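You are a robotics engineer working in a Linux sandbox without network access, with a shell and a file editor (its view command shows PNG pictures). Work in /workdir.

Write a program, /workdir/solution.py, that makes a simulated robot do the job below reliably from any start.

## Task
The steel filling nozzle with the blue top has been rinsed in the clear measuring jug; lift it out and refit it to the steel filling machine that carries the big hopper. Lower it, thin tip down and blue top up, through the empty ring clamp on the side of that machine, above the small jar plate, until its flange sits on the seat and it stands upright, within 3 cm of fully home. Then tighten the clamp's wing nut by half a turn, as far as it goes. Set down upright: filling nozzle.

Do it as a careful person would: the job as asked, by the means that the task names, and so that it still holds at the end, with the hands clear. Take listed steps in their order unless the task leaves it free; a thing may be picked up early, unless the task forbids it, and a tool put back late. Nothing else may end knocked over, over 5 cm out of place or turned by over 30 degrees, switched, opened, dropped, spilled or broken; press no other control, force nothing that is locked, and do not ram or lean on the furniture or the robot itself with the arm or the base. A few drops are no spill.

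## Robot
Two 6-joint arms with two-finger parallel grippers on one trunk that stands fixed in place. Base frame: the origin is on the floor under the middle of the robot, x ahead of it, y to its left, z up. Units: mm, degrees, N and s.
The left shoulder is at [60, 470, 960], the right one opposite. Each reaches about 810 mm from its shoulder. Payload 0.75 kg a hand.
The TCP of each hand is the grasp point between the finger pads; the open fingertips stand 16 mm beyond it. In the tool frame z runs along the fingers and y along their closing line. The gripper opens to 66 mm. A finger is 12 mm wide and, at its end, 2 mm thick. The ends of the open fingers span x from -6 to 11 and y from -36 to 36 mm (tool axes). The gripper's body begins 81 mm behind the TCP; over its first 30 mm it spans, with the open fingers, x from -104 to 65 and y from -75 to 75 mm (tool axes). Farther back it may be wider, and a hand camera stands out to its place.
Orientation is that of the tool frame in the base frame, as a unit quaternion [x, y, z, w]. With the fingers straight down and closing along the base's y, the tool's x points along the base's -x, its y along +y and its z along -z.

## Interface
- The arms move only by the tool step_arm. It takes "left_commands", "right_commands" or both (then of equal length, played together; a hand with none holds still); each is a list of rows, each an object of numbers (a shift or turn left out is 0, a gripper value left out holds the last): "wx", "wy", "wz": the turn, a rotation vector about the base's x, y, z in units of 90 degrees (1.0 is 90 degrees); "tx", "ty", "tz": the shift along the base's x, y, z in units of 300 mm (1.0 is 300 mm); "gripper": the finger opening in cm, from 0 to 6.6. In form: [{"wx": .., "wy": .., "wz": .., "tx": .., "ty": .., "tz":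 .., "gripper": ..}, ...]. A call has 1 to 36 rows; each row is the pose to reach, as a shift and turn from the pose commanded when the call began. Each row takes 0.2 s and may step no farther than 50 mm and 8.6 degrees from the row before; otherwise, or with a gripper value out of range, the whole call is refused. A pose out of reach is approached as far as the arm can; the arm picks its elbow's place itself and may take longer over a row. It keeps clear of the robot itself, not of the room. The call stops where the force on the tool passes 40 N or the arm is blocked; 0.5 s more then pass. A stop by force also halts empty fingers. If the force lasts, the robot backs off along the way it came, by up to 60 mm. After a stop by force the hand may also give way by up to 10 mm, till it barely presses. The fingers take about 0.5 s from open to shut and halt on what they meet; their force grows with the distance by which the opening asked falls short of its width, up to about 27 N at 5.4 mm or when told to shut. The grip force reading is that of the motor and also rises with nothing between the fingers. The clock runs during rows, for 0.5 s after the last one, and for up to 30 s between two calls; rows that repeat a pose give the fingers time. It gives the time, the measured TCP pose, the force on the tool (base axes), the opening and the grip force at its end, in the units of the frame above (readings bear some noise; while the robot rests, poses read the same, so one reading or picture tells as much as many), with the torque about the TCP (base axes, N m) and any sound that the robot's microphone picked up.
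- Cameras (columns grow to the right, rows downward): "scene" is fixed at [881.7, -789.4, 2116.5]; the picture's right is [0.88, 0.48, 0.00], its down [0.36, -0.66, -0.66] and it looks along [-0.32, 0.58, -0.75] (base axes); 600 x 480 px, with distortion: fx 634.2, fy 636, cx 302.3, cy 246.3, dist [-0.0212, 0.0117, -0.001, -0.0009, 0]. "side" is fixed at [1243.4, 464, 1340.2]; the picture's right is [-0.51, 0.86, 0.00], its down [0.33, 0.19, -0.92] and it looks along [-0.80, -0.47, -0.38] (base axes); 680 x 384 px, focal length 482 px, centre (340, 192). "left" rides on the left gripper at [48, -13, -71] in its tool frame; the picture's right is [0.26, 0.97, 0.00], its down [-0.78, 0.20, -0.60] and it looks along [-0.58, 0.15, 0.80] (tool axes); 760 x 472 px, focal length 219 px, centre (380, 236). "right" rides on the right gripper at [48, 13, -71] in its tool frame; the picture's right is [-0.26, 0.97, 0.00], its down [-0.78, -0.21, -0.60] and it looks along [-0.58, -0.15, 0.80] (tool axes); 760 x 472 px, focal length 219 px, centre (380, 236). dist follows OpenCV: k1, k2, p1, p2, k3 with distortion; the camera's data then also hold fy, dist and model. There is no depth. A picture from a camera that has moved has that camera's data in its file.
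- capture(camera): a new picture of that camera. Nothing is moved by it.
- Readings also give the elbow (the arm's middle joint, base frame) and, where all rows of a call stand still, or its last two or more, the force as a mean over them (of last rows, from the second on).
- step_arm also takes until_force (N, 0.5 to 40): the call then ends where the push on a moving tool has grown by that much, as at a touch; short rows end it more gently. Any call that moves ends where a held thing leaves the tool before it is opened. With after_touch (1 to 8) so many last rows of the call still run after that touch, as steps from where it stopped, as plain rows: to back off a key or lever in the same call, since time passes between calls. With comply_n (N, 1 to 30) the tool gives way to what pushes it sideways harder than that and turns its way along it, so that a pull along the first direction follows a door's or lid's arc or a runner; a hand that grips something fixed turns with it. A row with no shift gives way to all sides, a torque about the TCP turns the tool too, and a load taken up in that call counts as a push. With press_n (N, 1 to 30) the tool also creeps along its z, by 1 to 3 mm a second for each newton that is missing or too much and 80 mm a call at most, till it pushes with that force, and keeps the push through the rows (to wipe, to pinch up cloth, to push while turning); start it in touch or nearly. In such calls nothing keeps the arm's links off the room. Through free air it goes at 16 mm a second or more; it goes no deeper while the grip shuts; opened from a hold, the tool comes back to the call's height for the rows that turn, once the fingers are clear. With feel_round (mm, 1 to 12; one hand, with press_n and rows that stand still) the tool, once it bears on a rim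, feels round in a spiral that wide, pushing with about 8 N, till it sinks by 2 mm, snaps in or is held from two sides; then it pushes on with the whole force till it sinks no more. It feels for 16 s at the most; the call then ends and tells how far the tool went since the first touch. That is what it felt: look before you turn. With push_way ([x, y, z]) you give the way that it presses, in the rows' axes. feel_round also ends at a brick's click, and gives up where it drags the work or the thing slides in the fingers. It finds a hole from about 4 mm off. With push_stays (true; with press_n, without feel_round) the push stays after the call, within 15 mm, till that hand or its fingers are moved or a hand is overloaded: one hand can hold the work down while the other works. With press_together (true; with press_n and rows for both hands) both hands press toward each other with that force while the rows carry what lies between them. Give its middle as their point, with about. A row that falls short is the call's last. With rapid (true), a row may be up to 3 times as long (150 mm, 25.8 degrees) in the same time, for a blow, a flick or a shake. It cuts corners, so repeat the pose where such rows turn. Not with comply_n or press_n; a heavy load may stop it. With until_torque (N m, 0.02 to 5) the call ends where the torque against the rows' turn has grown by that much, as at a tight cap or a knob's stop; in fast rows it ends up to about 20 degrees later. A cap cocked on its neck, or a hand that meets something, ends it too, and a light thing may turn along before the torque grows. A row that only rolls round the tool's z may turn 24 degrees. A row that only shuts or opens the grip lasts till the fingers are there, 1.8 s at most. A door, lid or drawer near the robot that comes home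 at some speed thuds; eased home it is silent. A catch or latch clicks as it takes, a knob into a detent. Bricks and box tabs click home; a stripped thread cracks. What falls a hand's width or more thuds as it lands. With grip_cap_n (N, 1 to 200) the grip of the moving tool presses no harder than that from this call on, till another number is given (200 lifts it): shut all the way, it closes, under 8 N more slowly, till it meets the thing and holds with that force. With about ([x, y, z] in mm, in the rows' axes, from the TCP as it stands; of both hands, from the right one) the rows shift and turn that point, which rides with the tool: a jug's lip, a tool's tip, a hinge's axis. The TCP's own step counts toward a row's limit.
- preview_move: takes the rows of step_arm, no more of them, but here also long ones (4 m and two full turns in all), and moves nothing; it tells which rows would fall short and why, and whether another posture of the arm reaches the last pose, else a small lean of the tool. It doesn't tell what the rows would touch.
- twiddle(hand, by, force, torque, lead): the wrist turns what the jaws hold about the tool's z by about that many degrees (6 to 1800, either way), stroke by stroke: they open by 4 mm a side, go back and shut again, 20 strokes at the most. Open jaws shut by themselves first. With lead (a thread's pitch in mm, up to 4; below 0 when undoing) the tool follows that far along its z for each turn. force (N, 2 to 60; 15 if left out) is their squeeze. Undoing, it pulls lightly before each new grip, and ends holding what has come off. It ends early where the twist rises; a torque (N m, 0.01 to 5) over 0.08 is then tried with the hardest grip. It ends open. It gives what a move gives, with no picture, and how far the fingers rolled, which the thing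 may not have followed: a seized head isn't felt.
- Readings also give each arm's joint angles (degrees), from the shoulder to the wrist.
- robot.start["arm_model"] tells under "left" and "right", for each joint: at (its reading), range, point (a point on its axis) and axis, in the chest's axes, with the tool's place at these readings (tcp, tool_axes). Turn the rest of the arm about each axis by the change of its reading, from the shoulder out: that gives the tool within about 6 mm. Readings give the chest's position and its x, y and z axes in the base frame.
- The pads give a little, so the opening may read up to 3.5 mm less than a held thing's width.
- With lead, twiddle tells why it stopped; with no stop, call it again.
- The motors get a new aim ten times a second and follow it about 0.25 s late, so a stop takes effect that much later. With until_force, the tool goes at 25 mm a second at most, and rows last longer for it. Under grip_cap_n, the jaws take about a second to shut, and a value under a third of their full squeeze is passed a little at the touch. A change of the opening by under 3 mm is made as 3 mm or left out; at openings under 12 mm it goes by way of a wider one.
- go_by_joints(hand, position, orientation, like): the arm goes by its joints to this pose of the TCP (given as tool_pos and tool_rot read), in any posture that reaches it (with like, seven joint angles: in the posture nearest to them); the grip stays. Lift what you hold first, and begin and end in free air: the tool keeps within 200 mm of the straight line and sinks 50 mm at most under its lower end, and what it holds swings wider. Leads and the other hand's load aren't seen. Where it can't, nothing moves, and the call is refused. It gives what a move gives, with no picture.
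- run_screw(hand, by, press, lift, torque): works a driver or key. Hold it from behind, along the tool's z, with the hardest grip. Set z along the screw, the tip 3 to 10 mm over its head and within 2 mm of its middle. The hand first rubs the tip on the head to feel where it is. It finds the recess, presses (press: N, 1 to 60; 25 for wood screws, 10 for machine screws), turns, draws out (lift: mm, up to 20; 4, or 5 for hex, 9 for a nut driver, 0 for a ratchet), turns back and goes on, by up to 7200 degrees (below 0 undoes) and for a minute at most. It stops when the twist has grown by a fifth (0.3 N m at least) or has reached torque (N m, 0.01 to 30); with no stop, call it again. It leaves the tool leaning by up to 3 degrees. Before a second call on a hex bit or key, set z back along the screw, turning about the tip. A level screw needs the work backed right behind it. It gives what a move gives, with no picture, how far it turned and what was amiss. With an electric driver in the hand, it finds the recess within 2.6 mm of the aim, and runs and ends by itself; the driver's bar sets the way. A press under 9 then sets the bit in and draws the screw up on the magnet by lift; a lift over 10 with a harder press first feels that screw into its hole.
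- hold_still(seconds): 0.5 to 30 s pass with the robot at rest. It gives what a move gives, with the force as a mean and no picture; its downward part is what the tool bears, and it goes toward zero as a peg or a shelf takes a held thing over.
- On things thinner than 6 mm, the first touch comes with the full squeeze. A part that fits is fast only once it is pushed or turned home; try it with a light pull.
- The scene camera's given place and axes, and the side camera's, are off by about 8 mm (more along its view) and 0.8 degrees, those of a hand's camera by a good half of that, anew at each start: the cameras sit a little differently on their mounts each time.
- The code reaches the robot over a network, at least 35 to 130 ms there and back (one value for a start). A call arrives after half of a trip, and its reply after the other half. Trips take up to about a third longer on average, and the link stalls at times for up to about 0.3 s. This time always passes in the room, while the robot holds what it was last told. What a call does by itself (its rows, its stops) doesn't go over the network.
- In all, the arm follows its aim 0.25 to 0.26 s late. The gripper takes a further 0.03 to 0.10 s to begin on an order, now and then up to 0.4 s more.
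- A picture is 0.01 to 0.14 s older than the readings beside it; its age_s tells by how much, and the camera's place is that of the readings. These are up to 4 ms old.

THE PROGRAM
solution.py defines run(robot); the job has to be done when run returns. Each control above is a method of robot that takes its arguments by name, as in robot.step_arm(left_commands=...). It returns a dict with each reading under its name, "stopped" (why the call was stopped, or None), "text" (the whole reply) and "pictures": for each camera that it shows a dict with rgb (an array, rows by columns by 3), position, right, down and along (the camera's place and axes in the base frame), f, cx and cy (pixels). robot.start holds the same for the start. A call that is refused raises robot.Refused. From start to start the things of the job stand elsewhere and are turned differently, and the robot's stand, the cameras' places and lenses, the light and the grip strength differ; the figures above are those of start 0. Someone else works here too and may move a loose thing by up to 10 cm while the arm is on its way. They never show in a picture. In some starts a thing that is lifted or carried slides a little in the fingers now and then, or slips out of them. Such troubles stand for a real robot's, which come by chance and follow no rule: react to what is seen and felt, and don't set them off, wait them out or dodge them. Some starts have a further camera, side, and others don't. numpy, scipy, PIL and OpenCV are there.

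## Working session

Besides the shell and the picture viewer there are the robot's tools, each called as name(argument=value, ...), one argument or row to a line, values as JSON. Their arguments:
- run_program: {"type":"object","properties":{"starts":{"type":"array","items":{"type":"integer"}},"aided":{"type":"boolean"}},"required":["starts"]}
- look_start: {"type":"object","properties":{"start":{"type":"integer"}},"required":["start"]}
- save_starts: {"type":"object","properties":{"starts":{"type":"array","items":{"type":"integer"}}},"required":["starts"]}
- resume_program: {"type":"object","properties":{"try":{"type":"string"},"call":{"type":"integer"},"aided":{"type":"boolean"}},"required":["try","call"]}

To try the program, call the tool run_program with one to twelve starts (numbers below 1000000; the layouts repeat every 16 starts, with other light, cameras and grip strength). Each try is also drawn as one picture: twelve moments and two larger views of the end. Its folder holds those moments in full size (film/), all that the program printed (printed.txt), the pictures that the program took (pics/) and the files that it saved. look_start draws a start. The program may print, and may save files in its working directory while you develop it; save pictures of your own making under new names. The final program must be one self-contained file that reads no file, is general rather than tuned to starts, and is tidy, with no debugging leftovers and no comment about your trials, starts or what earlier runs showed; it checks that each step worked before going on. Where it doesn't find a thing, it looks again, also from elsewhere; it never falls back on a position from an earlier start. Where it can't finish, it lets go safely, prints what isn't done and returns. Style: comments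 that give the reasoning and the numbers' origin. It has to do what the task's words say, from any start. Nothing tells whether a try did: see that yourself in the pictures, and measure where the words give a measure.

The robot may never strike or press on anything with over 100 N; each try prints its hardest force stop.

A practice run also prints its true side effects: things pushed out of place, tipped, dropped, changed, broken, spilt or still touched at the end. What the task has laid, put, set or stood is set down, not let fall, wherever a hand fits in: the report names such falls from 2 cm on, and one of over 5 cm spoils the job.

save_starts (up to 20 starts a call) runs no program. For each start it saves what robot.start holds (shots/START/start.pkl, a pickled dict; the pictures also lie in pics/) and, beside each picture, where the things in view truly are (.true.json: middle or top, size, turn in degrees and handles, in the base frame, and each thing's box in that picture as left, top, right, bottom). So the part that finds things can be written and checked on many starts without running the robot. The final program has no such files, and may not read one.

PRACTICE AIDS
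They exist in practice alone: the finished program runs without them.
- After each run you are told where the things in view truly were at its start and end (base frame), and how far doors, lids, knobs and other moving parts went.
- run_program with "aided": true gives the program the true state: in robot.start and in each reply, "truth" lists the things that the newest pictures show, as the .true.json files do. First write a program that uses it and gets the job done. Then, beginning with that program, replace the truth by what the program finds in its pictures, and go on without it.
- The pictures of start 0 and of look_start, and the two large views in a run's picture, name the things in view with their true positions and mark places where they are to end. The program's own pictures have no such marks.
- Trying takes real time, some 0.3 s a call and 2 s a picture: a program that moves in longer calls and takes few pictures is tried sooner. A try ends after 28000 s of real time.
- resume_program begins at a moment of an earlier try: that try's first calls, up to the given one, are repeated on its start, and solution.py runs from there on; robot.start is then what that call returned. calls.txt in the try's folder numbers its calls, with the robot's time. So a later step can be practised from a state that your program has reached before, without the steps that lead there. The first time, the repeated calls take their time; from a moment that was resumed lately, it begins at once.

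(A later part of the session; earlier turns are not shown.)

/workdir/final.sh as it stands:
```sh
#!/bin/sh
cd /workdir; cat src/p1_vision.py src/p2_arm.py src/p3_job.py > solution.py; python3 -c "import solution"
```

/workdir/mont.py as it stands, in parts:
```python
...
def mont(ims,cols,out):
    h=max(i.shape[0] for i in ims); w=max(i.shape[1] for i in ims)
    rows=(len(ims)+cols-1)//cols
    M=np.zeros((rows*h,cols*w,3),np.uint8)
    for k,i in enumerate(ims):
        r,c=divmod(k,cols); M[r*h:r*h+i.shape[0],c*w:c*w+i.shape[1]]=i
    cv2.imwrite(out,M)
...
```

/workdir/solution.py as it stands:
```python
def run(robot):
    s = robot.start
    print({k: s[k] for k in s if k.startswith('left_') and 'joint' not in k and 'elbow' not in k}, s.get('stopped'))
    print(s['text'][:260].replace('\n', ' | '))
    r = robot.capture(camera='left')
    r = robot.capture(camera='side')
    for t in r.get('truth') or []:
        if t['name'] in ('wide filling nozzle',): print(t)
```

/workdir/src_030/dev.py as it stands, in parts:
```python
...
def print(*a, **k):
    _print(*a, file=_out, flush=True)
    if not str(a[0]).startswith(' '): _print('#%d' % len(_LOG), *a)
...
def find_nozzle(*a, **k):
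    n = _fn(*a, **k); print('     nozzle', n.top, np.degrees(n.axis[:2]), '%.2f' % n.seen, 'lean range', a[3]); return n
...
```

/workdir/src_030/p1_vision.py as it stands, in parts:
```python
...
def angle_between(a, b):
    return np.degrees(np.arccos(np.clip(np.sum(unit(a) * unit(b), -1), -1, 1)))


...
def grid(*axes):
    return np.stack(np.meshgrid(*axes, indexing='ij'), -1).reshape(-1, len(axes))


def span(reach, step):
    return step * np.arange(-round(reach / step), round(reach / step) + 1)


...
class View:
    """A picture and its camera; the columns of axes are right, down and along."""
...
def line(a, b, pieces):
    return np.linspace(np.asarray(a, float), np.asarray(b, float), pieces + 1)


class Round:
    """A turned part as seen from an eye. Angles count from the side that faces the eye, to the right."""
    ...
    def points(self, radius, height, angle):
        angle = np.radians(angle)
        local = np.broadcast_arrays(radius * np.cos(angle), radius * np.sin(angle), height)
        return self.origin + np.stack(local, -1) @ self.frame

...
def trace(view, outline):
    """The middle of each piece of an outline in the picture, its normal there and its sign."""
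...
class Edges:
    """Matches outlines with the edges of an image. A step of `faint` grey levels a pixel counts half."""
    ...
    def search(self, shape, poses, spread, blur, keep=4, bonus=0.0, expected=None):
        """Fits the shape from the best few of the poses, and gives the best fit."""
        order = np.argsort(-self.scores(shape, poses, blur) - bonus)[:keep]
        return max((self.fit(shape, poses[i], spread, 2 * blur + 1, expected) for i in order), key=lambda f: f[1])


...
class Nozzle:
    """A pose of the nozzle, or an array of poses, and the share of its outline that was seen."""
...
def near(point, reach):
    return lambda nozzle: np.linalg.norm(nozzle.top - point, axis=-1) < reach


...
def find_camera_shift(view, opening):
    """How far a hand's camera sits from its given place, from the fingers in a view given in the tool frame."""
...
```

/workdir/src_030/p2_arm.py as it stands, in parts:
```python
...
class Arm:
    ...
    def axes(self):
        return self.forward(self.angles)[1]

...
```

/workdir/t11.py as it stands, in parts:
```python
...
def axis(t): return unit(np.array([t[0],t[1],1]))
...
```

resume_program(
  try="030_start64",
  call=27,
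  aided=true,
)

```text
start 64: the program ran to its end; ended at 39 s after 2 calls; force stops 0; side effects: nozzle wide is still touched; picture: runs/033_start64/film.png
truly, at the start (base frame, mm): wide filling nozzle middle [475.0, 53.0, 968.0], turned -90.0 degrees; nozzle holder top [750.0, 320.0, 918.0], turned -90.0 degrees; clamp wing nut middle [724.0, 272.0, 1023.0], turned to 180.0 degrees (shut 0.0, open 180.0); lotion jug middle [475.0, 38.0, 920.0], turned -90.0 degrees
truly, at the end (base frame, mm): wide filling nozzle middle [479.0, 49.0, 971.0], turned -90.0 degrees; nozzle holder top [750.0, 320.0, 918.0], turned -90.0 degrees; clamp wing nut middle [724.0, 272.0, 1023.0], turned to 180.0 degrees (shut 0.0, open 180.0); lotion jug middle [475.0, 38.0, 920.0], turned -90.0 degrees; open cream jar middle [645.0, 10.0, 868.0], turned -40.0 degrees; open cream jar middle [660.0, -75.0, 868.0], turned -15.0 degrees; seals drawer middle [502.0, 130.0, 738.0], slid to 0.0 (shut 0.0, open 340.0); jar cap middle [655.0, -190.0, 886.0], turned -90.0 degrees; filled cream jar middle [655.0, -190.0, 868.0], turned -90.0 degrees; nozzle clamp middle [733.0, 310.0, 1024.0], turned to 0.0 degrees (shut 0.0, open 40.0); rear clamp half middle [767.0, 310.0, 1024.0], turned to 0.0 degrees (shut 0.0, open 40.0); jar cap middle [645.0, -275.0, 886.0], turned -50.0 degrees; filled cream jar middle [645.0, -275.0, 868.0], turned -50.0 degrees; packing tray middle [850.0, -65.0, 863.0], turned 0.0 degrees; purge cup middle [850.0, 210.0, 876.0], turned -90.0 degrees
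truly, parts that move: clamp wing nut turns from 0 (shut) to 180 (open) degrees: 180 at the start, 180 to 180 on the way, 180 at the end; seals drawer slides from 0 (shut) to 340 (open) mm: 0 at the start, 0 to 0 on the way, 0 at the end; nozzle clamp turns from 0 (shut) to 40 (open) degrees: 0 at the start, 0 to 0 on the way, 0 at the end; rear clamp half turns from 0 (shut) to 40 (open) degrees: 0 at the start, 0 to 0 on the way, 0 at the end
{'left_tool_pos': [480.8, 37.4, 1033.3], 'left_tool_rot': [0.747, 0.006, 0.664, 0.034], 'left_wrist_force': [0.6, -1.6, 7.3], 'left_mean force': [0.38, -1.25, 6.46], 'left_ft_torque': [-0.03, 0.13, -0.05], 'left_gripper_width': 26.2, 'left_finger_force': 4.4} None
clock: 39.2 | left_tool_pos: [480.8, 37.4, 1033.3] | left_tool_rot: [0.747, 0.006, 0.664, 0.034] | left_wrist_force: [0.6, -1.6, 7.3] | left_mean force: [0.38, -1.25, 6.46] | left_ft_torque: [-0.03, 0.13, -0.05] | left_gripper_width: 26.2 | left_finger_force: 4.4 | left_joint
{'name': 'wide filling nozzle', 'centre': [479.0, 49.0, 971.0], 'size': [50.0, 50.0, 232.0], 'yaw': -90.0, 'tilt': 1, 'foot_top_z': [854.0, 1087.0]}
```

resume_program(
  try="030_start64",
  call=28,
  aided=true,
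)

```text
start 64: the program ran to its end; ended at 42 s after 2 calls; force stops 0; side effects: nozzle wide is still touched; picture: runs/034_start64/film.png
truly, at the start (base frame, mm): wide filling nozzle middle [475.0, 53.0, 968.0], turned -90.0 degrees; nozzle holder top [750.0, 320.0, 918.0], turned -90.0 degrees; clamp wing nut middle [724.0, 272.0, 1023.0], turned to 180.0 degrees (shut 0.0, open 180.0); lotion jug middle [475.0, 38.0, 920.0], turned -90.0 degrees
truly, at the end (base frame, mm): wide filling nozzle middle [466.0, 47.0, 961.0], turned -95.0 degrees; nozzle holder top [750.0, 320.0, 918.0], turned -90.0 degrees; clamp wing nut middle [724.0, 272.0, 1023.0], turned to 180.0 degrees (shut 0.0, open 180.0); lotion jug middle [476.0, 38.0, 920.0], turned -90.0 degrees; open cream jar middle [645.0, 10.0, 868.0], turned -40.0 degrees; open cream jar middle [660.0, -75.0, 868.0], turned -15.0 degrees; seals drawer middle [502.0, 130.0, 738.0], slid to 0.0 (shut 0.0, open 340.0); jar cap middle [655.0, -190.0, 886.0], turned -90.0 degrees; filled cream jar middle [655.0, -190.0, 868.0], turned -90.0 degrees; nozzle clamp middle [733.0, 310.0, 1024.0], turned to 0.0 degrees (shut 0.0, open 40.0); rear clamp half middle [767.0, 310.0, 1024.0], turned to 0.0 degrees (shut 0.0, open 40.0); jar cap middle [645.0, -275.0, 886.0], turned -50.0 degrees; filled cream jar middle [645.0, -275.0, 868.0], turned -50.0 degrees; packing tray middle [850.0, -65.0, 863.0], turned 0.0 degrees; purge cup middle [850.0, 210.0, 876.0], turned -90.0 degrees
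truly, parts that move: clamp wing nut turns from 0 (shut) to 180 (open) degrees: 180 at the start, 180 to 180 on the way, 180 at the end; seals drawer slides from 0 (shut) to 340 (open) mm: 0 at the start, 0 to 0 on the way, 0 at the end; nozzle clamp turns from 0 (shut) to 40 (open) degrees: 0 at the start, 0 to 0 on the way, 0 at the end; rear clamp half turns from 0 (shut) to 40 (open) degrees: 0 at the start, 0 to 0 on the way, 0 at the end
{'left_tool_pos': [478.5, 37.0, 1040.0], 'left_tool_rot': [0.703, 0.007, 0.71, 0.039], 'left_wrist_force': [-0.7, 0.8, 0.2], 'left_ft_torque': [0.05, -0.08, -0.01], 'left_gripper_width': 17.5, 'left_finger_force': 5.6} stopped in row 8 (left hand): the held thing left the tool; the commanded pose is now the measured one
clock: 42.0 | left_tool_pos: [478.5, 37.0, 1040.0] | left_tool_rot: [0.703, 0.007, 0.71, 0.039] | left_wrist_force: [-0.7, 0.8, 0.2] | left_ft_torque: [0.05, -0.08, -0.01] | left_gripper_width: 17.5 | left_finger_force: 5.6 | left_joint angles: [62.7, 32.9, 0.0, 85.4, 74.2,
{'name': 'wide filling nozzle', 'centre': [466.0, 47.0, 961.0], 'size': [50.0, 50.0, 232.0], 'yaw': -95.0, 'tilt': 26, 'foot_top_z': [846.0, 1077.0]}
```

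resume_program(
  try="030_start64",
  call=30,
  aided=true,
)

```text
start 64: the program ran to its end; ended at 45 s after 2 calls; force stops 0; side effects: nozzle wide is still touched; picture: runs/035_start64/film.png
truly, at the start (base frame, mm): wide filling nozzle middle [475.0, 53.0, 968.0], turned -90.0 degrees; nozzle holder top [750.0, 320.0, 918.0], turned -90.0 degrees; clamp wing nut middle [724.0, 272.0, 1023.0], turned to 180.0 degrees (shut 0.0, open 180.0); lotion jug middle [475.0, 38.0, 920.0], turned -90.0 degrees
truly, at the end (base frame, mm): wide filling nozzle middle [466.0, 47.0, 962.0], turned -95.0 degrees; nozzle holder top [750.0, 320.0, 918.0], turned -90.0 degrees; clamp wing nut middle [724.0, 272.0, 1023.0], turned to 180.0 degrees (shut 0.0, open 180.0); lotion jug middle [476.0, 38.0, 920.0], turned -90.0 degrees; open cream jar middle [645.0, 10.0, 868.0], turned -40.0 degrees; open cream jar middle [660.0, -75.0, 868.0], turned -15.0 degrees; seals drawer middle [502.0, 130.0, 738.0], slid to 0.0 (shut 0.0, open 340.0); jar cap middle [655.0, -190.0, 886.0], turned -90.0 degrees; filled cream jar middle [655.0, -190.0, 868.0], turned -90.0 degrees; nozzle clamp middle [733.0, 310.0, 1024.0], turned to 0.0 degrees (shut 0.0, open 40.0); rear clamp half middle [767.0, 310.0, 1024.0], turned to 0.0 degrees (shut 0.0, open 40.0); jar cap middle [645.0, -275.0, 886.0], turned -50.0 degrees; filled cream jar middle [645.0, -275.0, 868.0], turned -50.0 degrees; packing tray middle [850.0, -65.0, 863.0], turned 0.0 degrees; purge cup middle [850.0, 210.0, 876.0], turned -90.0 degrees
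truly, parts that move: clamp wing nut turns from 0 (shut) to 180 (open) degrees: 180 at the start, 180 to 180 on the way, 180 at the end; seals drawer slides from 0 (shut) to 340 (open) mm: 0 at the start, 0 to 0 on the way, 0 at the end; nozzle clamp turns from 0 (shut) to 40 (open) degrees: 0 at the start, 0 to 0 on the way, 0 at the end; rear clamp half turns from 0 (shut) to 40 (open) degrees: 0 at the start, 0 to 0 on the way, 0 at the end
{'left_tool_pos': [478.5, 36.9, 1041.2], 'left_tool_rot': [0.695, 0.008, 0.718, 0.038], 'left_wrist_force': [-1.5, 0.8, 5.1], 'left_ft_torque': [-0.02, 0.38, -0.24], 'left_gripper_width': 17.7, 'left_finger_force': 3.1} None
clock: 44.5 | left_tool_pos: [478.5, 36.9, 1041.2] | left_tool_rot: [0.695, 0.008, 0.718, 0.038] | left_wrist_force: [-1.5, 0.8, 5.1] | left_ft_torque: [-0.02, 0.38, -0.24] | left_gripper_width: 17.7 | left_finger_force: 3.1 | left_joint angles: [62.7, 33.3, 0.0, 85.4, 72.9
{'name': 'wide filling nozzle', 'centre': [466.0, 47.0, 962.0], 'size': [50.0, 50.0, 232.0], 'yaw': -95.0, 'tilt': 26, 'foot_top_z': [846.0, 1077.0]}
```

```bash
cd /workdir; grep -h -c "slide_grip" runs/0{17,18,19,27,28,29}_*/dev.txt | tr '\n' ' '; echo; for d in runs/0{18,27}_*; do echo "== $d"; grep -E "^(slid|slide_grip|stand|insert with|nozzle not|The nozzle|stopped|lower_to)" $d/dev.txt | cut -c1-150; done
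```

```text
1 2 1 1 2 1 0 0 0 0 3 0 0 0 1 0 1 1 1 1 0 0 0 0 0 0 0 0 0 0 0 0 0 0 0 0 1 0 0 0 0 0 0 
== runs/018_start16
== runs/018_start17
slid [1.6 3.1 1.7] 1.1 deg tip [476.3 -27.8 852. ]
== runs/018_start18
slid [2.2 2.1 2.8] 0.6 deg tip [387.1 166.5 849.7]
slid [-3.6 -0.2 -0.9] 1.0 deg tip [ 707.4  365.2 1033.1]
slid [-1.9 -0.1  3.3] 1.4 deg tip [704.4 365.4 926.7]
== runs/018_start19
lower_to from #38 CAUGHT [-3.1  1.6 -4.1]
== runs/018_start20
slid [-20.3   0.5  -0.9] 0.4 deg tip [ 381.3 -197.8  852.9]
slid [-32.7  -0.2  -5.6] 1.8 deg tip [ 374.9 -206.1  852.7]
stand_up from #18 lean 1.2
stopped ['stopped in row 10 (right hand): the held thing left the tool; the commanded pose is now th']
slid [-0.2 -0.9 -9.3] 2.4 deg tip [ 376.  -204.6  853. ]
slide_grip from #20 held [ 41.3  -1.1 -16. ] [-1.  -1.4] lean 1.5
slid [-18.5   0.8  -0.3] 0.6 deg tip [ 375.5 -198.3  855.6]
stand_up from #28 lean 1.1
slid [-1.   0.4 -3.3] 1.6 deg tip [ 375.4 -190.3  855.5]
slide_grip from #30 held [ 35.8  -0.2 -18.4] [0.1 0.9] lean 2.2
slid [-14.    0.1  -0.9] 0.3 deg tip [ 373.9 -186.9  858.7]
stand_up from #36 lean 2.2
slid [-0.7 -0.5 -4.1] 0.9 deg tip [ 375.6 -185.3  855.6]
slide_grip from #38 held [ 38.5  -1.1 -23.5] [-1.1  0.2] lean 1.9
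slid [-3.4  0.5 -3.3] 1.6 deg tip [ 590.6 -105.7 1058.9]
== runs/018_start21
slid [ 0.4  2.6 -1.5] 1.0 deg tip [374.7 -81.9 855.6]
slid [-1.5 -0.7 -2.6] 1.1 deg tip [ 375.9  -80.4 1024.4]
slid [-3.2 -0.7 -3.6] 1.6 deg tip [ 579.8  220.7 1059.5]
== runs/018_start23
nozzle not seen
== runs/018_start30
== runs/027_start32
insert with held [57.3  0.2  0.1] [ 0.4 -0.1] w 27.4
== runs/027_start33
insert with held [59.3  0.1  1.6] [-0.4 -0.5] w 28.0
slid [-20.7  -0.2   3.6] 0.7 deg tip [701.8 174.7 928. ]
== runs/027_start34
insert with held [57.   0.5  1. ] [ 0.5 -0.2] w 27.4
== runs/027_start35
insert with held [56.9  1.7 -0.1] [ 0.5 -0.3] w 28.1
== runs/027_start36
slid [-1.8  1.4 -2.8] 2.6 deg tip [ 386.  -193.7 1026.1]
insert with held [53.4  1.7 -5.2] [ 1.6 -2.3] w 25.9
slid [-3.7 -0.2 -5.9] 3.5 deg tip [ 600.5 -111.2 1060.3]
slid [-3.2 -0.8 -3. ] 1.3 deg tip [ 659.2  -87.4 1054.9]
slid [-3.8  1.7 -1. ] 1.3 deg tip [ 658.5  -81.9 1040.9]
== runs/027_start37
insert with held [55.7  0.6  1.8] [-0.2 -1. ] w 28.1
slid [-5.3 -0.2 -2.4] 1.8 deg tip [ 579.   227.8 1054.3]
== runs/027_start38
insert with held [59.   0.7 -2.4] [ 0.5 -1.2] w 26.9
== runs/027_start39
slid [2.  3.2 1.6] 0.5 deg tip [481.4 -41.9 851. ]
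insert with held [58.3  2.6  0.7] [ 0.9 -0.6] w 27.8
slid [-4.8 -0.5 -1.6] 1.1 deg tip [ 686.6  329.6 1056.4]
== runs/027_start40
insert with held [58.3  0.1 -0.5] [-0.3 -0.6] w 27.4
slid [-4.8  0.1 -2.8] 2.8 deg tip [ 677.5  322.4 1050.5]
== runs/027_start41
insert with held [58.2 -0.7  0.4] [-0.5 -0.4] w 27.4
== runs/027_start42
slid [-7.4 -0.1 -2.3] 2.4 deg tip [ 380.3  -36.  1013.2]
insert with held [48.8  0.5 -2.6] [ 0.3 -3. ] w 27.0
== runs/027_start43
insert with held [57.6  1.8 -1.5] [ 0.9 -1. ] w 27.6
```

```bash
cd /workdir; for d in runs/0{17,19,28,29}_*; do echo "== $d"; grep -E "^(slide_grip|stand|insert with|nozzle not|The nozzle|stopped|lower_to)" $d/dev.txt | cut -c1-120; done; cat src/x3.py src/x7.py
```

```text
== runs/017_start1
stand_up from #31 lean 1.6
stopped ['stopped in row 6 (left hand): the held thing left the tool; the commanded pose is now the ']
slide_grip from #36 held [32.  -0.2 -6.2] [-0.7 -6.3] lean 6.9
== runs/017_start10
nozzle not seen
stand_up from #31 lean 1.2
slide_grip from #36 held [ 37.5   1.5 -16.6] [ 1.7 -9. ] lean 9.9
stand_up from #41 lean 1.3
slide_grip from #46 held [ 38.3   0.8 -12.6] [ 0.6 -3.4] lean 3.5
nozzle not seen
nozzle not seen
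nozzle not seen
== runs/017_start12
stand_up from #33 lean 7.1
slide_grip from #38 held [33.5 -0.2 10.8] [-0.4  3. ] lean 2.4
lower_to from #63 CAUGHT [-2.4  2.4 -6.2]
== runs/017_start14
stand_up from #29 lean 0.5
stand_up from #36 lean 1.2
slide_grip from #38 held [ 33.8  -0.2 -12.3] [ 0.2 -2.4] lean 3.2
== runs/017_start4
stand_up from #14 lean 0.6
stopped ['stopped in row 9 (right hand): the held thing left the tool; the commanded pose is now the']
slide_grip from #16 held [32.7 -0.5 -2.6] [-0.8  0.2] lean 0.6
stand_up from #24 lean 1.4
slide_grip from #26 held [31.5 -0.6 -7.7] [-0.9 -0.8] lean 1.7
== runs/017_start7
nozzle not seen
stand_up from #31 lean 1.0
slide_grip from #36 held [39.  -0.9 -3.9] [-0.4 -2.4] lean 2.6
== runs/019_start1
stand_up from #35 lean 3.7
slide_grip from #39 held [43.1  0.1  0.5] [0.  0.2] lean 4.1
== runs/019_start14
stand_up from #33 lean 6.7
stand_up from #39 lean 6.5
== runs/019_start15
stand_up from #35 lean 5.1
slide_grip from #39 held [41.6  0.3 -3.4] [ 0.4 -2.5] lean 4.5
== runs/019_start2
stand_up from #35 lean 4.6
slide_grip from #39 held [44.2  0.3  2.9] [ 0.5 -1.3] lean 6.5
== runs/019_start4
stand_up from #17 lean 0.8
stopped ['stopped in row 10 (right hand): the held thing left the tool; the commanded pose is now th']
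slide_grip from #19 held [41.9 -0.8 -7.9] [-0.7 -1.8] lean 2.3
== runs/019_start7
stand_up from #36 lean 2.5
slide_grip from #40 held [42.2 -0.5 -0.7] [ 0.  -0.2] lean 1.9
== runs/028_start1
stand from #17 lean 0.8
stand from #22 lean 11.5
The nozzle slid too deep into the fingers; taking it afresh.
stand from #41 lean 2.5
insert with held [42.9  0.   0.4] [ 0.1 -0.1] w 23.6
lower_to from #66 CAUGHT [ 1.   4.8 -5.9]
== runs/028_start15
stand from #16 lean 0.9
stand from #21 lean 10.9
The nozzle slid too deep into the fingers; taking it afresh.
stand from #40 lean 2.8
insert with held [42.1  0.  -0.9] [0.2 0.7] w 23.5
== runs/028_start2
stand from #16 lean 1.0
stand from #21 lean 11.5
The nozzle slid too deep into the fingers; taking it afresh.
stand from #39 lean 2.2
insert with held [42.8 -0.1  1.9] [0.4 0.2] w 25.4
== runs/028_start3
stand from #16 lean 0.8
stand from #21 lean 11.6
The nozzle slid too deep into the fingers; taking it afresh.
stand from #39 lean 2.6
insert with held [43.9  1.5  1.4] [ 0.8 -0.4] w 25.4
== runs/028_start4
stand from #16 lean 0.3
stand from #21 lean 10.8
The nozzle slid too deep into the fingers; taking it afresh.
stand from #39 lean 5.6
slide_grip from #43 held [ 40.5  -0.5 -11.1] [-0.4  0.4] lean 6.1
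insert with held [ 37.9  -0.4 -14.5] [-0.3 -0.7] w 21.0
lower_to from #72 CAUGHT [  3.1   1.  -70.4]
lower_to from #82 CAUGHT [  2.3   0.2 -37.4]
lower_to from #92 CAUGHT [  2.2   0.9 -36.5]
lower_to from #103 CAUGHT [  4.4   0.4 -35.5]
lower_to from #113 CAUGHT [  3.8   0.5 -35.4]
lower_to from #122 CAUGHT [-3.9  0.9 -1.6]
lower_to from #133 CAUGHT [  2.7   1.1 -30.2]
lower_to from #141 CAUGHT [-5.3 -0.5  1.2]
nozzle not seen
nozzle not seen
nozzle not seen
stand from #150 lean 10.8
== runs/028_start8
stand from #20 lean 0.6
stand from #25 lean 11.3
The nozzle slid too deep into the fingers; taking it afresh.
stand from #43 lean 2.3
insert with held [44.7  0.2  0.4] [0.2 0.2] w 24.4
== runs/029_start32
insert with held [ 32.6  -0.1 -19.8] [ 0.1 -0.1] w 19.9
== runs/029_start33
insert with held [ 34.9   0.2 -23.4] [ 0.3 -1.7] w 19.6
lower_to from #39 CAUGHT [-2.2  3.  -4.8]
lower_to from #48 CAUGHT [-2.4  2.  -6.1]
== runs/029_start36
insert with held [ 31.7   0.8 -21.2] [ 0.4 -0.3] w 19.5
== runs/029_start37
insert with held [ 33.9   0.1 -18.2] [-0.1 -0.1] w 20.1
lower_to from #38 CAUGHT [-3.4  0.3 -2. ]
== runs/029_start52
insert with held [ 31.1  -0.4 -20.7] [-0.3 -0.3] w 19.4

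# practice only: topple the nozzle in the jug once, or take it too high, to try the recovery
_pick = Job.pick
_done = []
def _pick2(s):
    if not _done:
        _done.append(1); arm = s.arm
        rng = np.random.default_rng(int(np.asarray(s.robot.start['pictures']['scene']['rgb']).sum()))
        a = rng.uniform(0, 360); mode = MODE(rng)
        s.approach()
        if mode == 'high':
            arm.settle(s.nozzle.below_top(10), arm.axes, 2); s.see_nozzle(60, 35); s.grip()
            print('PRACTICE high grip', s.held.top)
            s.approach = lambda: None; g = s.grip
            def once(): s.grip = g; del s.approach
            s.grip = once
        else:
            arm.settle(s.nozzle.below_top(30), arm.axes, 2); s.see_nozzle(60, 35); s.grip()
            R = turn(8 * (turn(UP * a) @ [0, 1, 0])); tip = s.nozzle.tip
            arm.go(tip + R @ (arm.pos - tip), R @ arm.axes, 25); print('PRACTICE topple toward', a)
            arm.fingers(66); arm.bear(False); s.held = None
            arm.go(arm.pos + 50 * UP - 30 * arm.axes[:, 2]); s.back_off(); s.rise()
    return _pick(s)
Job.pick = _pick2
MODE = lambda rng: 'high' if rng.random() < 0.3 else 'topple'

# practice only: take the nozzle high and deep, as after several slides
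_app = Job.approach
def _app2(s):
    _app(s); arm = s.arm
    arm.settle(s.nozzle.below_top(33) + 20 * arm.axes[:, 2], arm.axes, 2); s.see_nozzle(60, 35)
Job.approach = _app2
Job.too_deep = lambda s: False
```

```bash
cd /workdir; ./final.sh; cat > t40.py <<'EOF'
import json, sys, cv2, numpy as np
from solution import *
np.set_printoptions(precision=1, suppress=True)
d = sys.argv[1]; side = sys.argv[2]
sg = -1 if side == 'left' else 1
right = np.array([-0.26*sg, 0.97, 0]); down = np.array([-0.78, -0.2*sg, -0.6]); along = np.array([-0.58, -0.15*sg, 0.8])
def load(n, shift=0):
    p = json.load(open(f'runs/{d}/pics/{n:03d}_{side}.json')); p['rgb'] = cv2.imread(f'runs/{d}/pics/{n:03d}_{side}.png')[..., ::-1]
    p.update(position=np.array([48., 13*sg, -71]) + shift, right=right, down=down, along=along)
    return View(p)
shift, seen = find_camera_shift(load(0), 66); print('shift', shift, seen)
last = Nozzle(np.array([56., 0, 0]), np.array([1., 0, 0]))
for n in map(int, sys.argv[3:]):
    v = load(n, shift)
    a = find_nozzle(v, near(last.top, 60), last.axis, 5, last.top)
    b = find_nozzle(v, near(last.top, 120), last.axis, 35)
    f = lambda z: '%s %s %.2f' % (z.top, np.degrees(np.arcsin(z.axis[1:])), z.seen) if z.top is not None else None
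    print(n, f(a), '|', f(b))
    if a.seen > .45: last = a
EOF
python3 t40.py 030_start64 left 17 19 21 24 26 28 31 38 41 43 46 48 51 53 56
```

```text
shift [-1.5  2.5 -1.9] 0.8010186075361727
17 [56.4  0.1 -1.5] [-0.1  0.1] 0.65 | [56.4  0.1 -1.5] [-0.1  0.1] 0.65
19 [56.4  0.2 -1.8] [-0.  -0.1] 0.66 | [56.4  0.2 -1.8] [-0.  -0.1] 0.66
21 [56.3  0.2 -1.8] [-0.  -0.2] 0.66 | [56.3  0.2 -1.8] [-0.  -0.2] 0.66
24 [56.3  0.2 -1.9] [-0.  -0.3] 0.67 | [56.3  0.2 -1.9] [-0.  -0.3] 0.67
26 [55.1  0.2 -8.2] [-0.1 -6.1] 0.70 | [55.1  0.2 -8.2] [-0.1 -6.1] 0.70
28 [ 54.1   0.  -12. ] [-0.2 -9.7] 0.69 | [ 54.1   0.  -12. ] [-0.2 -9.7] 0.69
31 [ 54.3   0.1 -11.2] [-0.1 -8.9] 0.73 | [ 54.3   0.1 -11.2] [-0.1 -8.9] 0.72
38 [57.7  0.2 -8.8] [ -1.5 -10.2] 0.16 | [ 30.5   0.  -64.2] [ 13.6 -32.1] 0.32
41 [ 37.3  -0.2 -63.3] [ 3.4 -7.7] 0.21 | [ 30.1  -0.1 -64. ] [ 13.7 -31.2] 0.32
43 [ 37.8  -0.1 -63.4] [ 3.4 -7.8] 0.18 | [ 30.8   0.1 -64.4] [ 13.7 -30.9] 0.33
46 [ 37.   -6.  -57.7] [ 2.3 -5. ] 0.14 | [ 28.5  -0.5 -65. ] [ 10.1 -42.1] 0.35
48 [ 36.4  -0.2 -63.3] [ 3.3 -7.8] 0.20 | [ 28.5  -0.5 -65.1] [  9.9 -42.2] 0.33
51 [ 59.5  -0.6 -16.4] [ -1.  -13.1] 0.15 | [ 32.2   0.4 -64. ] [ 12.4 -20.5] 0.32
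53 [ 45.9   0.5 -11. ] [  0.2 -11. ] 0.14 | [ 30.6   0.3 -64.9] [ 12.8 -31.7] 0.33
56 [54.4  0.3 -8.7] [ -1.9 -13.2] 0.18 | [ 31.2   0.5 -65.3] [ 12.7 -31.6] 0.33
```

```bash
cd /workdir; cat > t41.py <<'EOF'
import json, sys, cv2, time, numpy as np
from solution import *
np.set_printoptions(precision=1, suppress=True)

def find_cap(view, pos, axes):
    around = line(0, -360, 72)
    def nozzle(pose):
        up, ahead, tilt = np.moveaxis(pose[..., None], -2, 0)
        return Nozzle(pos + up * axes[:, 0] + ahead * axes[:, 2], np.cos(tilt) * axes[:, 0] + np.sin(tilt) * axes[:, 2])
    def shape(pose):
        n = nozzle(pose)
        cap = Round(n.top, n.axis, view.pos)
        faces_eye = cap.eye_distance * np.cos(np.radians(around)) > CAP_RADIUS
        return [(cap.points(CAP_RADIUS - 0.2, np.where(faces_eye, -CAP_HEIGHT, -0.6), around), 1)]
    blue = view.rgb[..., 2] - view.rgb[..., :2].mean(2)
    edges = Edges(view, - 1.5 * np.maximum(blue - 20, 0), 6.0)
    poses = grid(np.arange(0, 44, 1.5), np.arange(-80, -15, 1.5), np.radians(np.arange(-40, 10, 5)))
    pose, seen = edges.search(shape, poses, [20, 20, 0.3], 6.0, keep=10)
    return pose, seen, trace(view, shape(pose))[0]

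if __name__ == '__main__':
    d = sys.argv[1]; side = sys.argv[2]
    sg = -1 if side == 'left' else 1
    right = np.array([-0.26*sg, 0.97, 0]); down = np.array([-0.78, -0.2*sg, -0.6]); along = np.array([-0.58, -0.15*sg, 0.8])
    def load(n, shift=0):
        p = json.load(open(f'runs/{d}/pics/{n:03d}_{side}.json')); p['rgb'] = cv2.imread(f'runs/{d}/pics/{n:03d}_{side}.png')[..., ::-1]
        p.update(position=np.array([48., 13*sg, -71]) + shift, right=right, down=down, along=along)
        return View(p)
    shift, seen = find_camera_shift(load(0), 66); print('shift', shift, seen)
    ims = []
    for n in map(int, sys.argv[3:]):
        v = load(n, shift); t = time.time()
        pose, seen, px = find_cap(v, np.zeros(3), np.eye(3))
        print(n, pose[:2], '%.1f' % np.degrees(pose[2]), '%.2f' % seen, '%.2fs' % (time.time() - t))
        im = v.rgb[..., ::-1].astype(np.uint8).copy()
        for p in px:
            if np.abs(p).max() < 2000: cv2.circle(im, tuple(np.round(p).astype(int).tolist()), 2, (0, 255, 0), -1)
        ims.append(cv2.resize(im, None, fx=.6, fy=.6, interpolation=cv2.INTER_AREA))
    from mont import mont; mont(ims, 3, 'v/m.png')
EOF
python3 t41.py 030_start64 left 31 38 41 46 53 66 89 110 130 148 151 156
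```

```text
shift [-1.5  2.5 -1.9] 0.8010186075361727
31 [ 44.8 -44.3] -31.8 0.12 0.19s
38 [ 28.4 -59.2] -15.2 0.50 0.20s
41 [ 28.3 -59.4] -15.5 0.49 0.19s
46 [ 28.  -60.1] -16.7 0.52 0.19s
53 [ 28.  -60.1] -16.4 0.52 0.21s
66 [ 27.5 -61.1] -17.4 0.50 0.19s
89 [ 27.6 -61. ] -16.9 0.50 0.20s
110 [ 27.5 -61. ] -17.1 0.51 0.22s
130 [ 27.5 -62.4] -21.5 0.53 0.19s
148 [ 27.7 -62.8] -23.2 0.56 0.20s
151 [ 27.7 -62.7] -23.2 0.55 0.22s
156 [ 43.2 -45.7] -0.3 0.04 0.20s
```

View /workdir/v/m.png

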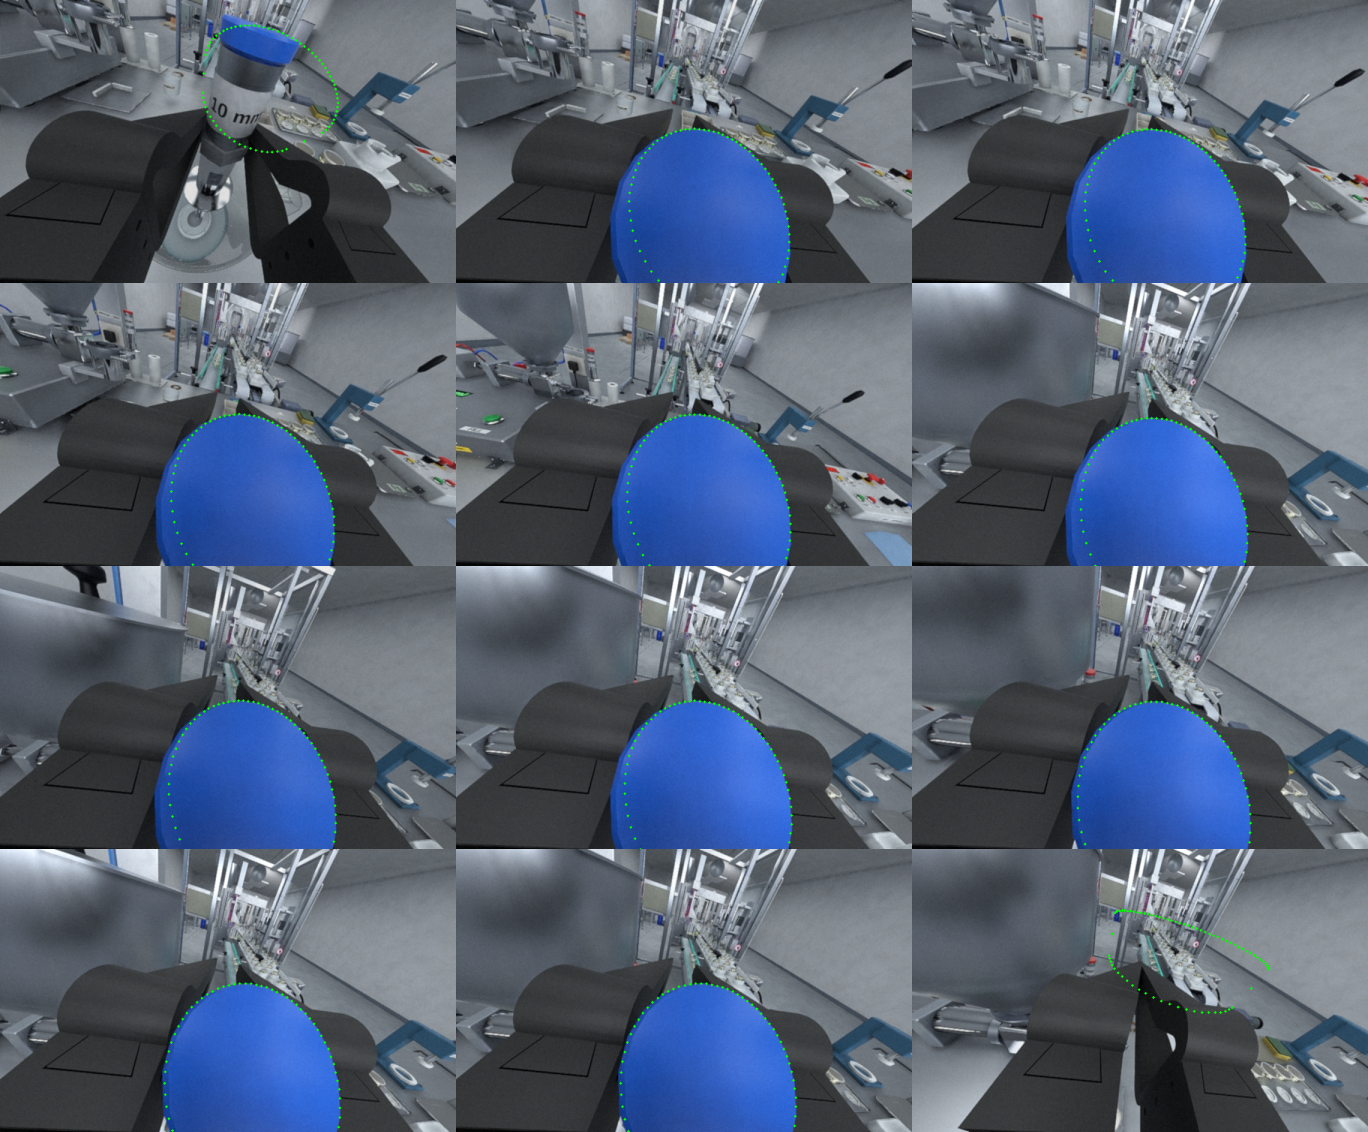

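```bash
cd /workdir; python3 - <<'EOF'
s = open('t41.py').read()
s = s.replace("""        up, ahead, tilt = np.moveaxis(pose[..., None], -2, 0)
        return Nozzle(pos + up * axes[:, 0] + ahead * axes[:, 2], np.cos(tilt) * axes[:, 0] + np.sin(tilt) * axes[:, 2])""",
"""        tilt = np.radians(pose[..., 3:])
        return Nozzle(pos + pose[..., :3] @ axes.T, np.cos(tilt) * axes[:, 0] + np.sin(tilt) * axes[:, 2])""")
s = s.replace("grid(np.arange(0, 44, 1.5), np.arange(-80, -15, 1.5), np.radians(np.arange(-40, 10, 5)))", "grid(np.arange(0, 44, 1.5), span(2, 1.0), np.arange(-80, -15, 1.5), np.arange(-40, 10, 5))")
s = s.replace("[20, 20, 0.3], 6.0, keep=10", "[20, 3, 20, 20], 6.0, keep=10")
s = s.replace("print(n, pose[:2], '%.1f' % np.degrees(pose[2])", "print(n, pose[:3], '%.1f' % pose[3]")
open('t41.py', 'w').write(s)
EOF
python3 t41.py 030_start64 left 31 38 41 46 53 66 89 110 130 148 151 156; grep -B3 -A3 "nozzle not seen" runs/024_*/dev.txt runs/028_start4/dev.txt | grep -E "truth|look|nozzle \[" | cut -c1-170 | head -40
```

```text
shift [-1.5  2.5 -1.9] 0.8010186075361727
31 [ 51.7  -1.8 -30.7] -10.9 0.29 0.74s
38 [ 28.5  -1.4 -62.4] -24.1 0.64 0.76s
41 [ 28.4  -1.4 -62.5] -24.0 0.63 0.78s
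46 [ 28.1  -1.1 -62.6] -23.9 0.65 0.74s
53 [ 28.1  -1.1 -62.6] -23.7 0.65 0.79s
66 [ 27.6  -1.1 -63.4] -24.0 0.66 0.72s
89 [ 27.6  -1.  -63.3] -23.9 0.66 0.69s
110 [ 27.6  -1.  -63.3] -23.9 0.66 0.76s
130 [ 27.5  -0.5 -63.3] -24.4 0.67 0.73s
148 [ 27.7  -0.2 -63.1] -24.5 0.68 0.77s
151 [ 27.7  -0.2 -63.1] -24.4 0.68 0.70s
156 [ 41.4  -1.6 -33.1] -2.1 0.07 0.73s
runs/024_start4/dev.txt-  #61 look derr [-0.  0.  0. -0. -0. -0. -0. -0.  0.]
runs/024_start4/dev.txt-     nozzle [ 616.7  -99.1 1266.9] [-9.3 -3.7] 0.44 lean range 5
runs/024_start4/dev.txt-     nozzle [ 616.2  -99.1 1266.9] [-9.5 -3.7] 0.47 lean range 35
runs/024_start4/dev.txt-      truth [628.0, -92.0, 1141.0] tilt 10 [1022.0, 1259.0] [('clamp ', 180.0), ('nozzle', 0.0), ('lotion', [375.0, -213.0, 920.0])]
runs/024_start4/dev.txt-  #63 look derr [ 0.  0.  0. -0.  0. -0. -0. -0.  0.]
runs/024_start4/dev.txt-     nozzle [ 615.   -99.8 1255.7] [-9.3 -3.6] 0.42 lean range 5
runs/024_start4/dev.txt-     nozzle [ 615.   -99.8 1255.7] [-9.3 -3.6] 0.42 lean range 35
runs/024_start4/dev.txt-      truth [628.0, -93.0, 1135.0] tilt 10 [1016.0, 1254.0] [('clamp ', 180.0), ('nozzle', 0.0), ('lotion', [375.0, -213.0, 920.0])]
runs/024_start4/dev.txt-  #65 look derr [-0.  0.  0.  0.  0.  0. -0.  0.  0.]
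runs/024_start4/dev.txt-     nozzle [ 615.6 -101.8 1249.6] [-9.4 -4. ] 0.40 lean range 5
runs/024_start4/dev.txt-     nozzle [ 615.6 -101.8 1249.6] [-9.4 -4. ] 0.40 lean range 35
runs/024_start4/dev.txt-      truth [625.0, -92.0, 1170.0] tilt 9 [1052.0, 1289.0] [('clamp ', 180.0), ('nozzle', 0.0)]
runs/024_start4/dev.txt-  #67 look derr [-0. -0. -0.  0.  0.  0. -0.  0.  0.]
runs/024_start4/dev.txt-     nozzle [ 614.2  -99.5 1285.4] [-7.4 -0.6] 0.37 lean range 5
runs/024_start4/dev.txt-     nozzle [ 613.2  -98.8 1283.5] [-28.4 -26.3] 0.39 lean range 35
runs/024_start4/dev.txt-      truth [624.0, -92.0, 1152.0] tilt 9 [1034.0, 1271.0] [('clamp ', 180.0), ('nozzle', 0.0), ('lotion', [375.0, -213.0, 920.0])]
runs/024_start4/dev.txt-  #69 look derr [-0.  0.  0. -0. -0. -0. -0.  0.  0.]
runs/024_start4/dev.txt-     nozzle [ 614.4  -99.8 1267.1] [-6.8 -0.7] 0.37 lean range 5
runs/024_start4/dev.txt-     nozzle [ 618.1  -94.4 1258.1] [-29.  -25.6] 0.37 lean range 35
runs/024_start4/dev.txt-  #73 look derr [-0.  -0.  -0.   0.  -0.1 -0.   0.  -0.  -0. ]
runs/024_start4/dev.txt-     nozzle [ 612.9 -101.6 1257.7] [-6.2 -3.3] 0.35 lean range 5
runs/024_start4/dev.txt-     nozzle [ 612.9 -101.6 1257.7] [-6.2 -3.2] 0.36 lean range 35
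runs/024_start4/dev.txt-      truth [622.0, -92.0, 1135.0] tilt 9 [1016.0, 1254.0] [('clamp ', 180.0), ('nozzle', 0.0), ('lotion', [375.0, -213.0, 920.0])]
runs/024_start4/dev.txt-  #75 look derr [ 0.  0.  0. -0.  0. -0.  0. -0. -0.]
runs/024_start4/dev.txt-     nozzle [ 612.  -100.6 1250.3] [-7.8 -1.4] 0.38 lean range 5
runs/024_start4/dev.txt-     nozzle [ 612.3 -101.  1250.2] [-6.6 -3.4] 0.38 lean range 35
runs/024_start4/dev.txt-      truth [623.0, -92.0, 1169.0] tilt 8 [1050.0, 1287.0] [('clamp ', 180.0), ('nozzle', 0.0)]
runs/024_start4/dev.txt-  #77 look derr [ 0. -0. -0.  0.  0.  0. -0.  0. -0.]
runs/024_start4/dev.txt-     nozzle [ 614.6  -99.9 1284.6] [-6.2 -0.8] 0.37 lean range 5
runs/024_start4/dev.txt-     nozzle [ 614.4 -100.1 1285. ] [-3.5 -2.8] 0.37 lean range 35
runs/024_start4/dev.txt-      truth [623.0, -92.0, 1153.0] tilt 9 [1034.0, 1271.0] [('clamp ', 180.0), ('nozzle', 0.0), ('lotion', [375.0, -213.0, 920.0])]
runs/024_start4/dev.txt-  #79 look derr [-0. -0. -0. -0. -0. -0. -0. -0.  0.]
runs/024_start4/dev.txt-     nozzle [ 614.   -99.2 1268.5] [-6.9 -0.6] 0.35 lean range 5
runs/024_start4/dev.txt-     nozzle [ 614.2  -99.5 1268.2] [-6.6 -3.1] 0.37 lean range 35
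runs/024_start4/dev.txt-      truth [622.0, -91.0, 1137.0] tilt 8 [1019.0, 1256.0] [('clamp ', 180.0), ('nozzle', 0.0), ('lotion', [375.0, -213.0, 920.0])]
runs/024_start4/dev.txt-  #81 look derr [-0.  0.  0. -0. -0. -0. -0.  0. -0.]
runs/024_start4/dev.txt-     nozzle [ 613.5  -98.6 1253.1] [-6.9 -0.7] 0.37 lean range 5
runs/024_start4/dev.txt-     nozzle [ 613.8  -98.9 1252.7] [-6.7 -3.3] 0.38 lean range 35
runs/024_start4/dev.txt-      truth [622.0, -90.0, 1135.0] tilt 9 [1016.0, 1254.0] [('clamp ', 180.0), ('nozzle', 1.0), ('lotion', [375.0, -213.0, 920.0])]
runs/024_start4/dev.txt-  #83 look derr [ 0. -0. -0.  0. -0.  0.  0. -0.  0.]
```

View /workdir/v/m.png

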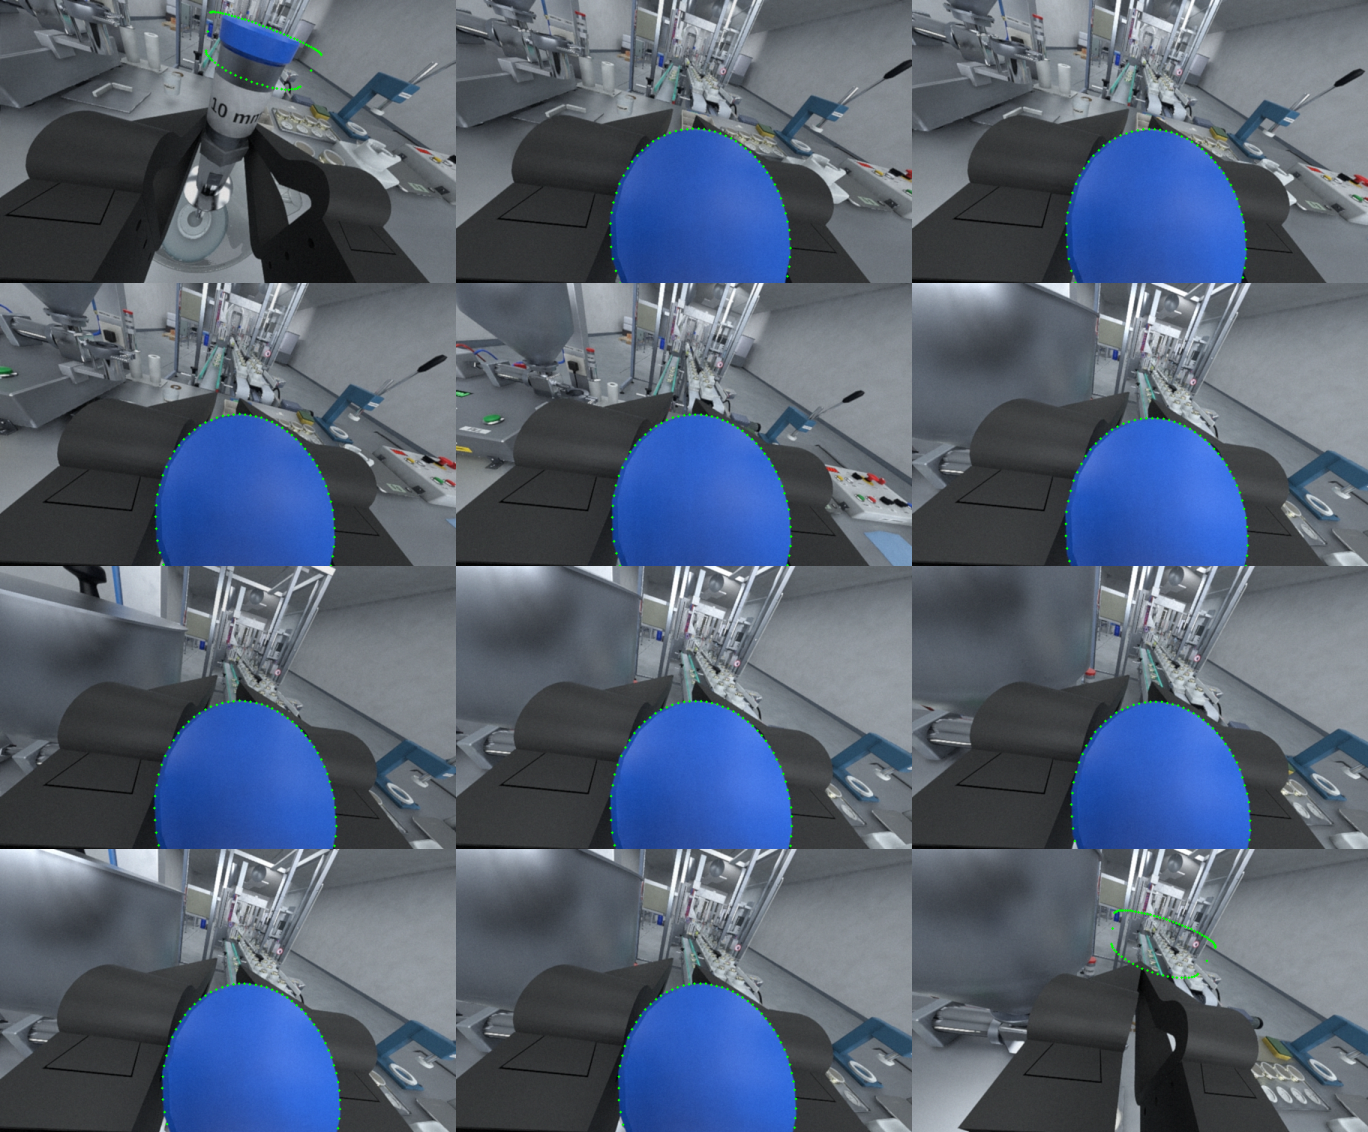

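```bash
cd /workdir; cat > t42.py <<'EOF'
import pickle, sys, numpy as np
from solution import *
from t41 import find_cap
np.set_printoptions(precision=1, suppress=True)
for d in sys.argv[1:]:
    L = pickle.load(open(f'runs/{d}/log.pkl', 'rb')); k = 0
    for v in L['views']:
        name, kw, r = L['log'][v['call'] - 1]; side = kw['camera']
        w = r[side + '_gripper_width']
        if not 12 < w < 23: continue
        k += 1
        if k % 5 != 1: continue
        view = View(r['pictures'][side]); view.pos, view.axes = v['pos'], v['axes']; pos, axes = v['tool']
        pose, seen, px = find_cap(view, pos, axes)
        t = np.radians(pose[3]); ax = np.cos(t) * axes[:, 0] + np.sin(t) * axes[:, 2]
        top = pos + axes @ pose[:3]
        n = find_nozzle(view, near(top, 40), ax, 10, top)
        tr = [u for u in r.get('truth') or [] if u['name'] == 'wide filling nozzle']
        print(d, v['call'], 'w', w, 'cap', pose, '%.2f' % seen, 'lean %.1f' % angle_between(ax, UP), '| full', (n.top - pos) @ axes, np.degrees(np.arcsin(n.axis @ axes))[1:], '%.2f' % n.seen, 'lean %.1f' % n.lean, '| true', tr and tr[0].get('tilt'))
EOF
python3 t42.py 024_start4 028_start4 029_start32 029_start33 029_start52 2>&1 | cut -c1-170
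```

```text
Traceback (most recent call last):
  File "/workdir/t42.py", line 9, in <module>
    w = r[side + '_gripper_width']
        ~^^^^^^^^^^^^^^^^^^^^^^^^^
KeyError: 'right_gripper_width'
```

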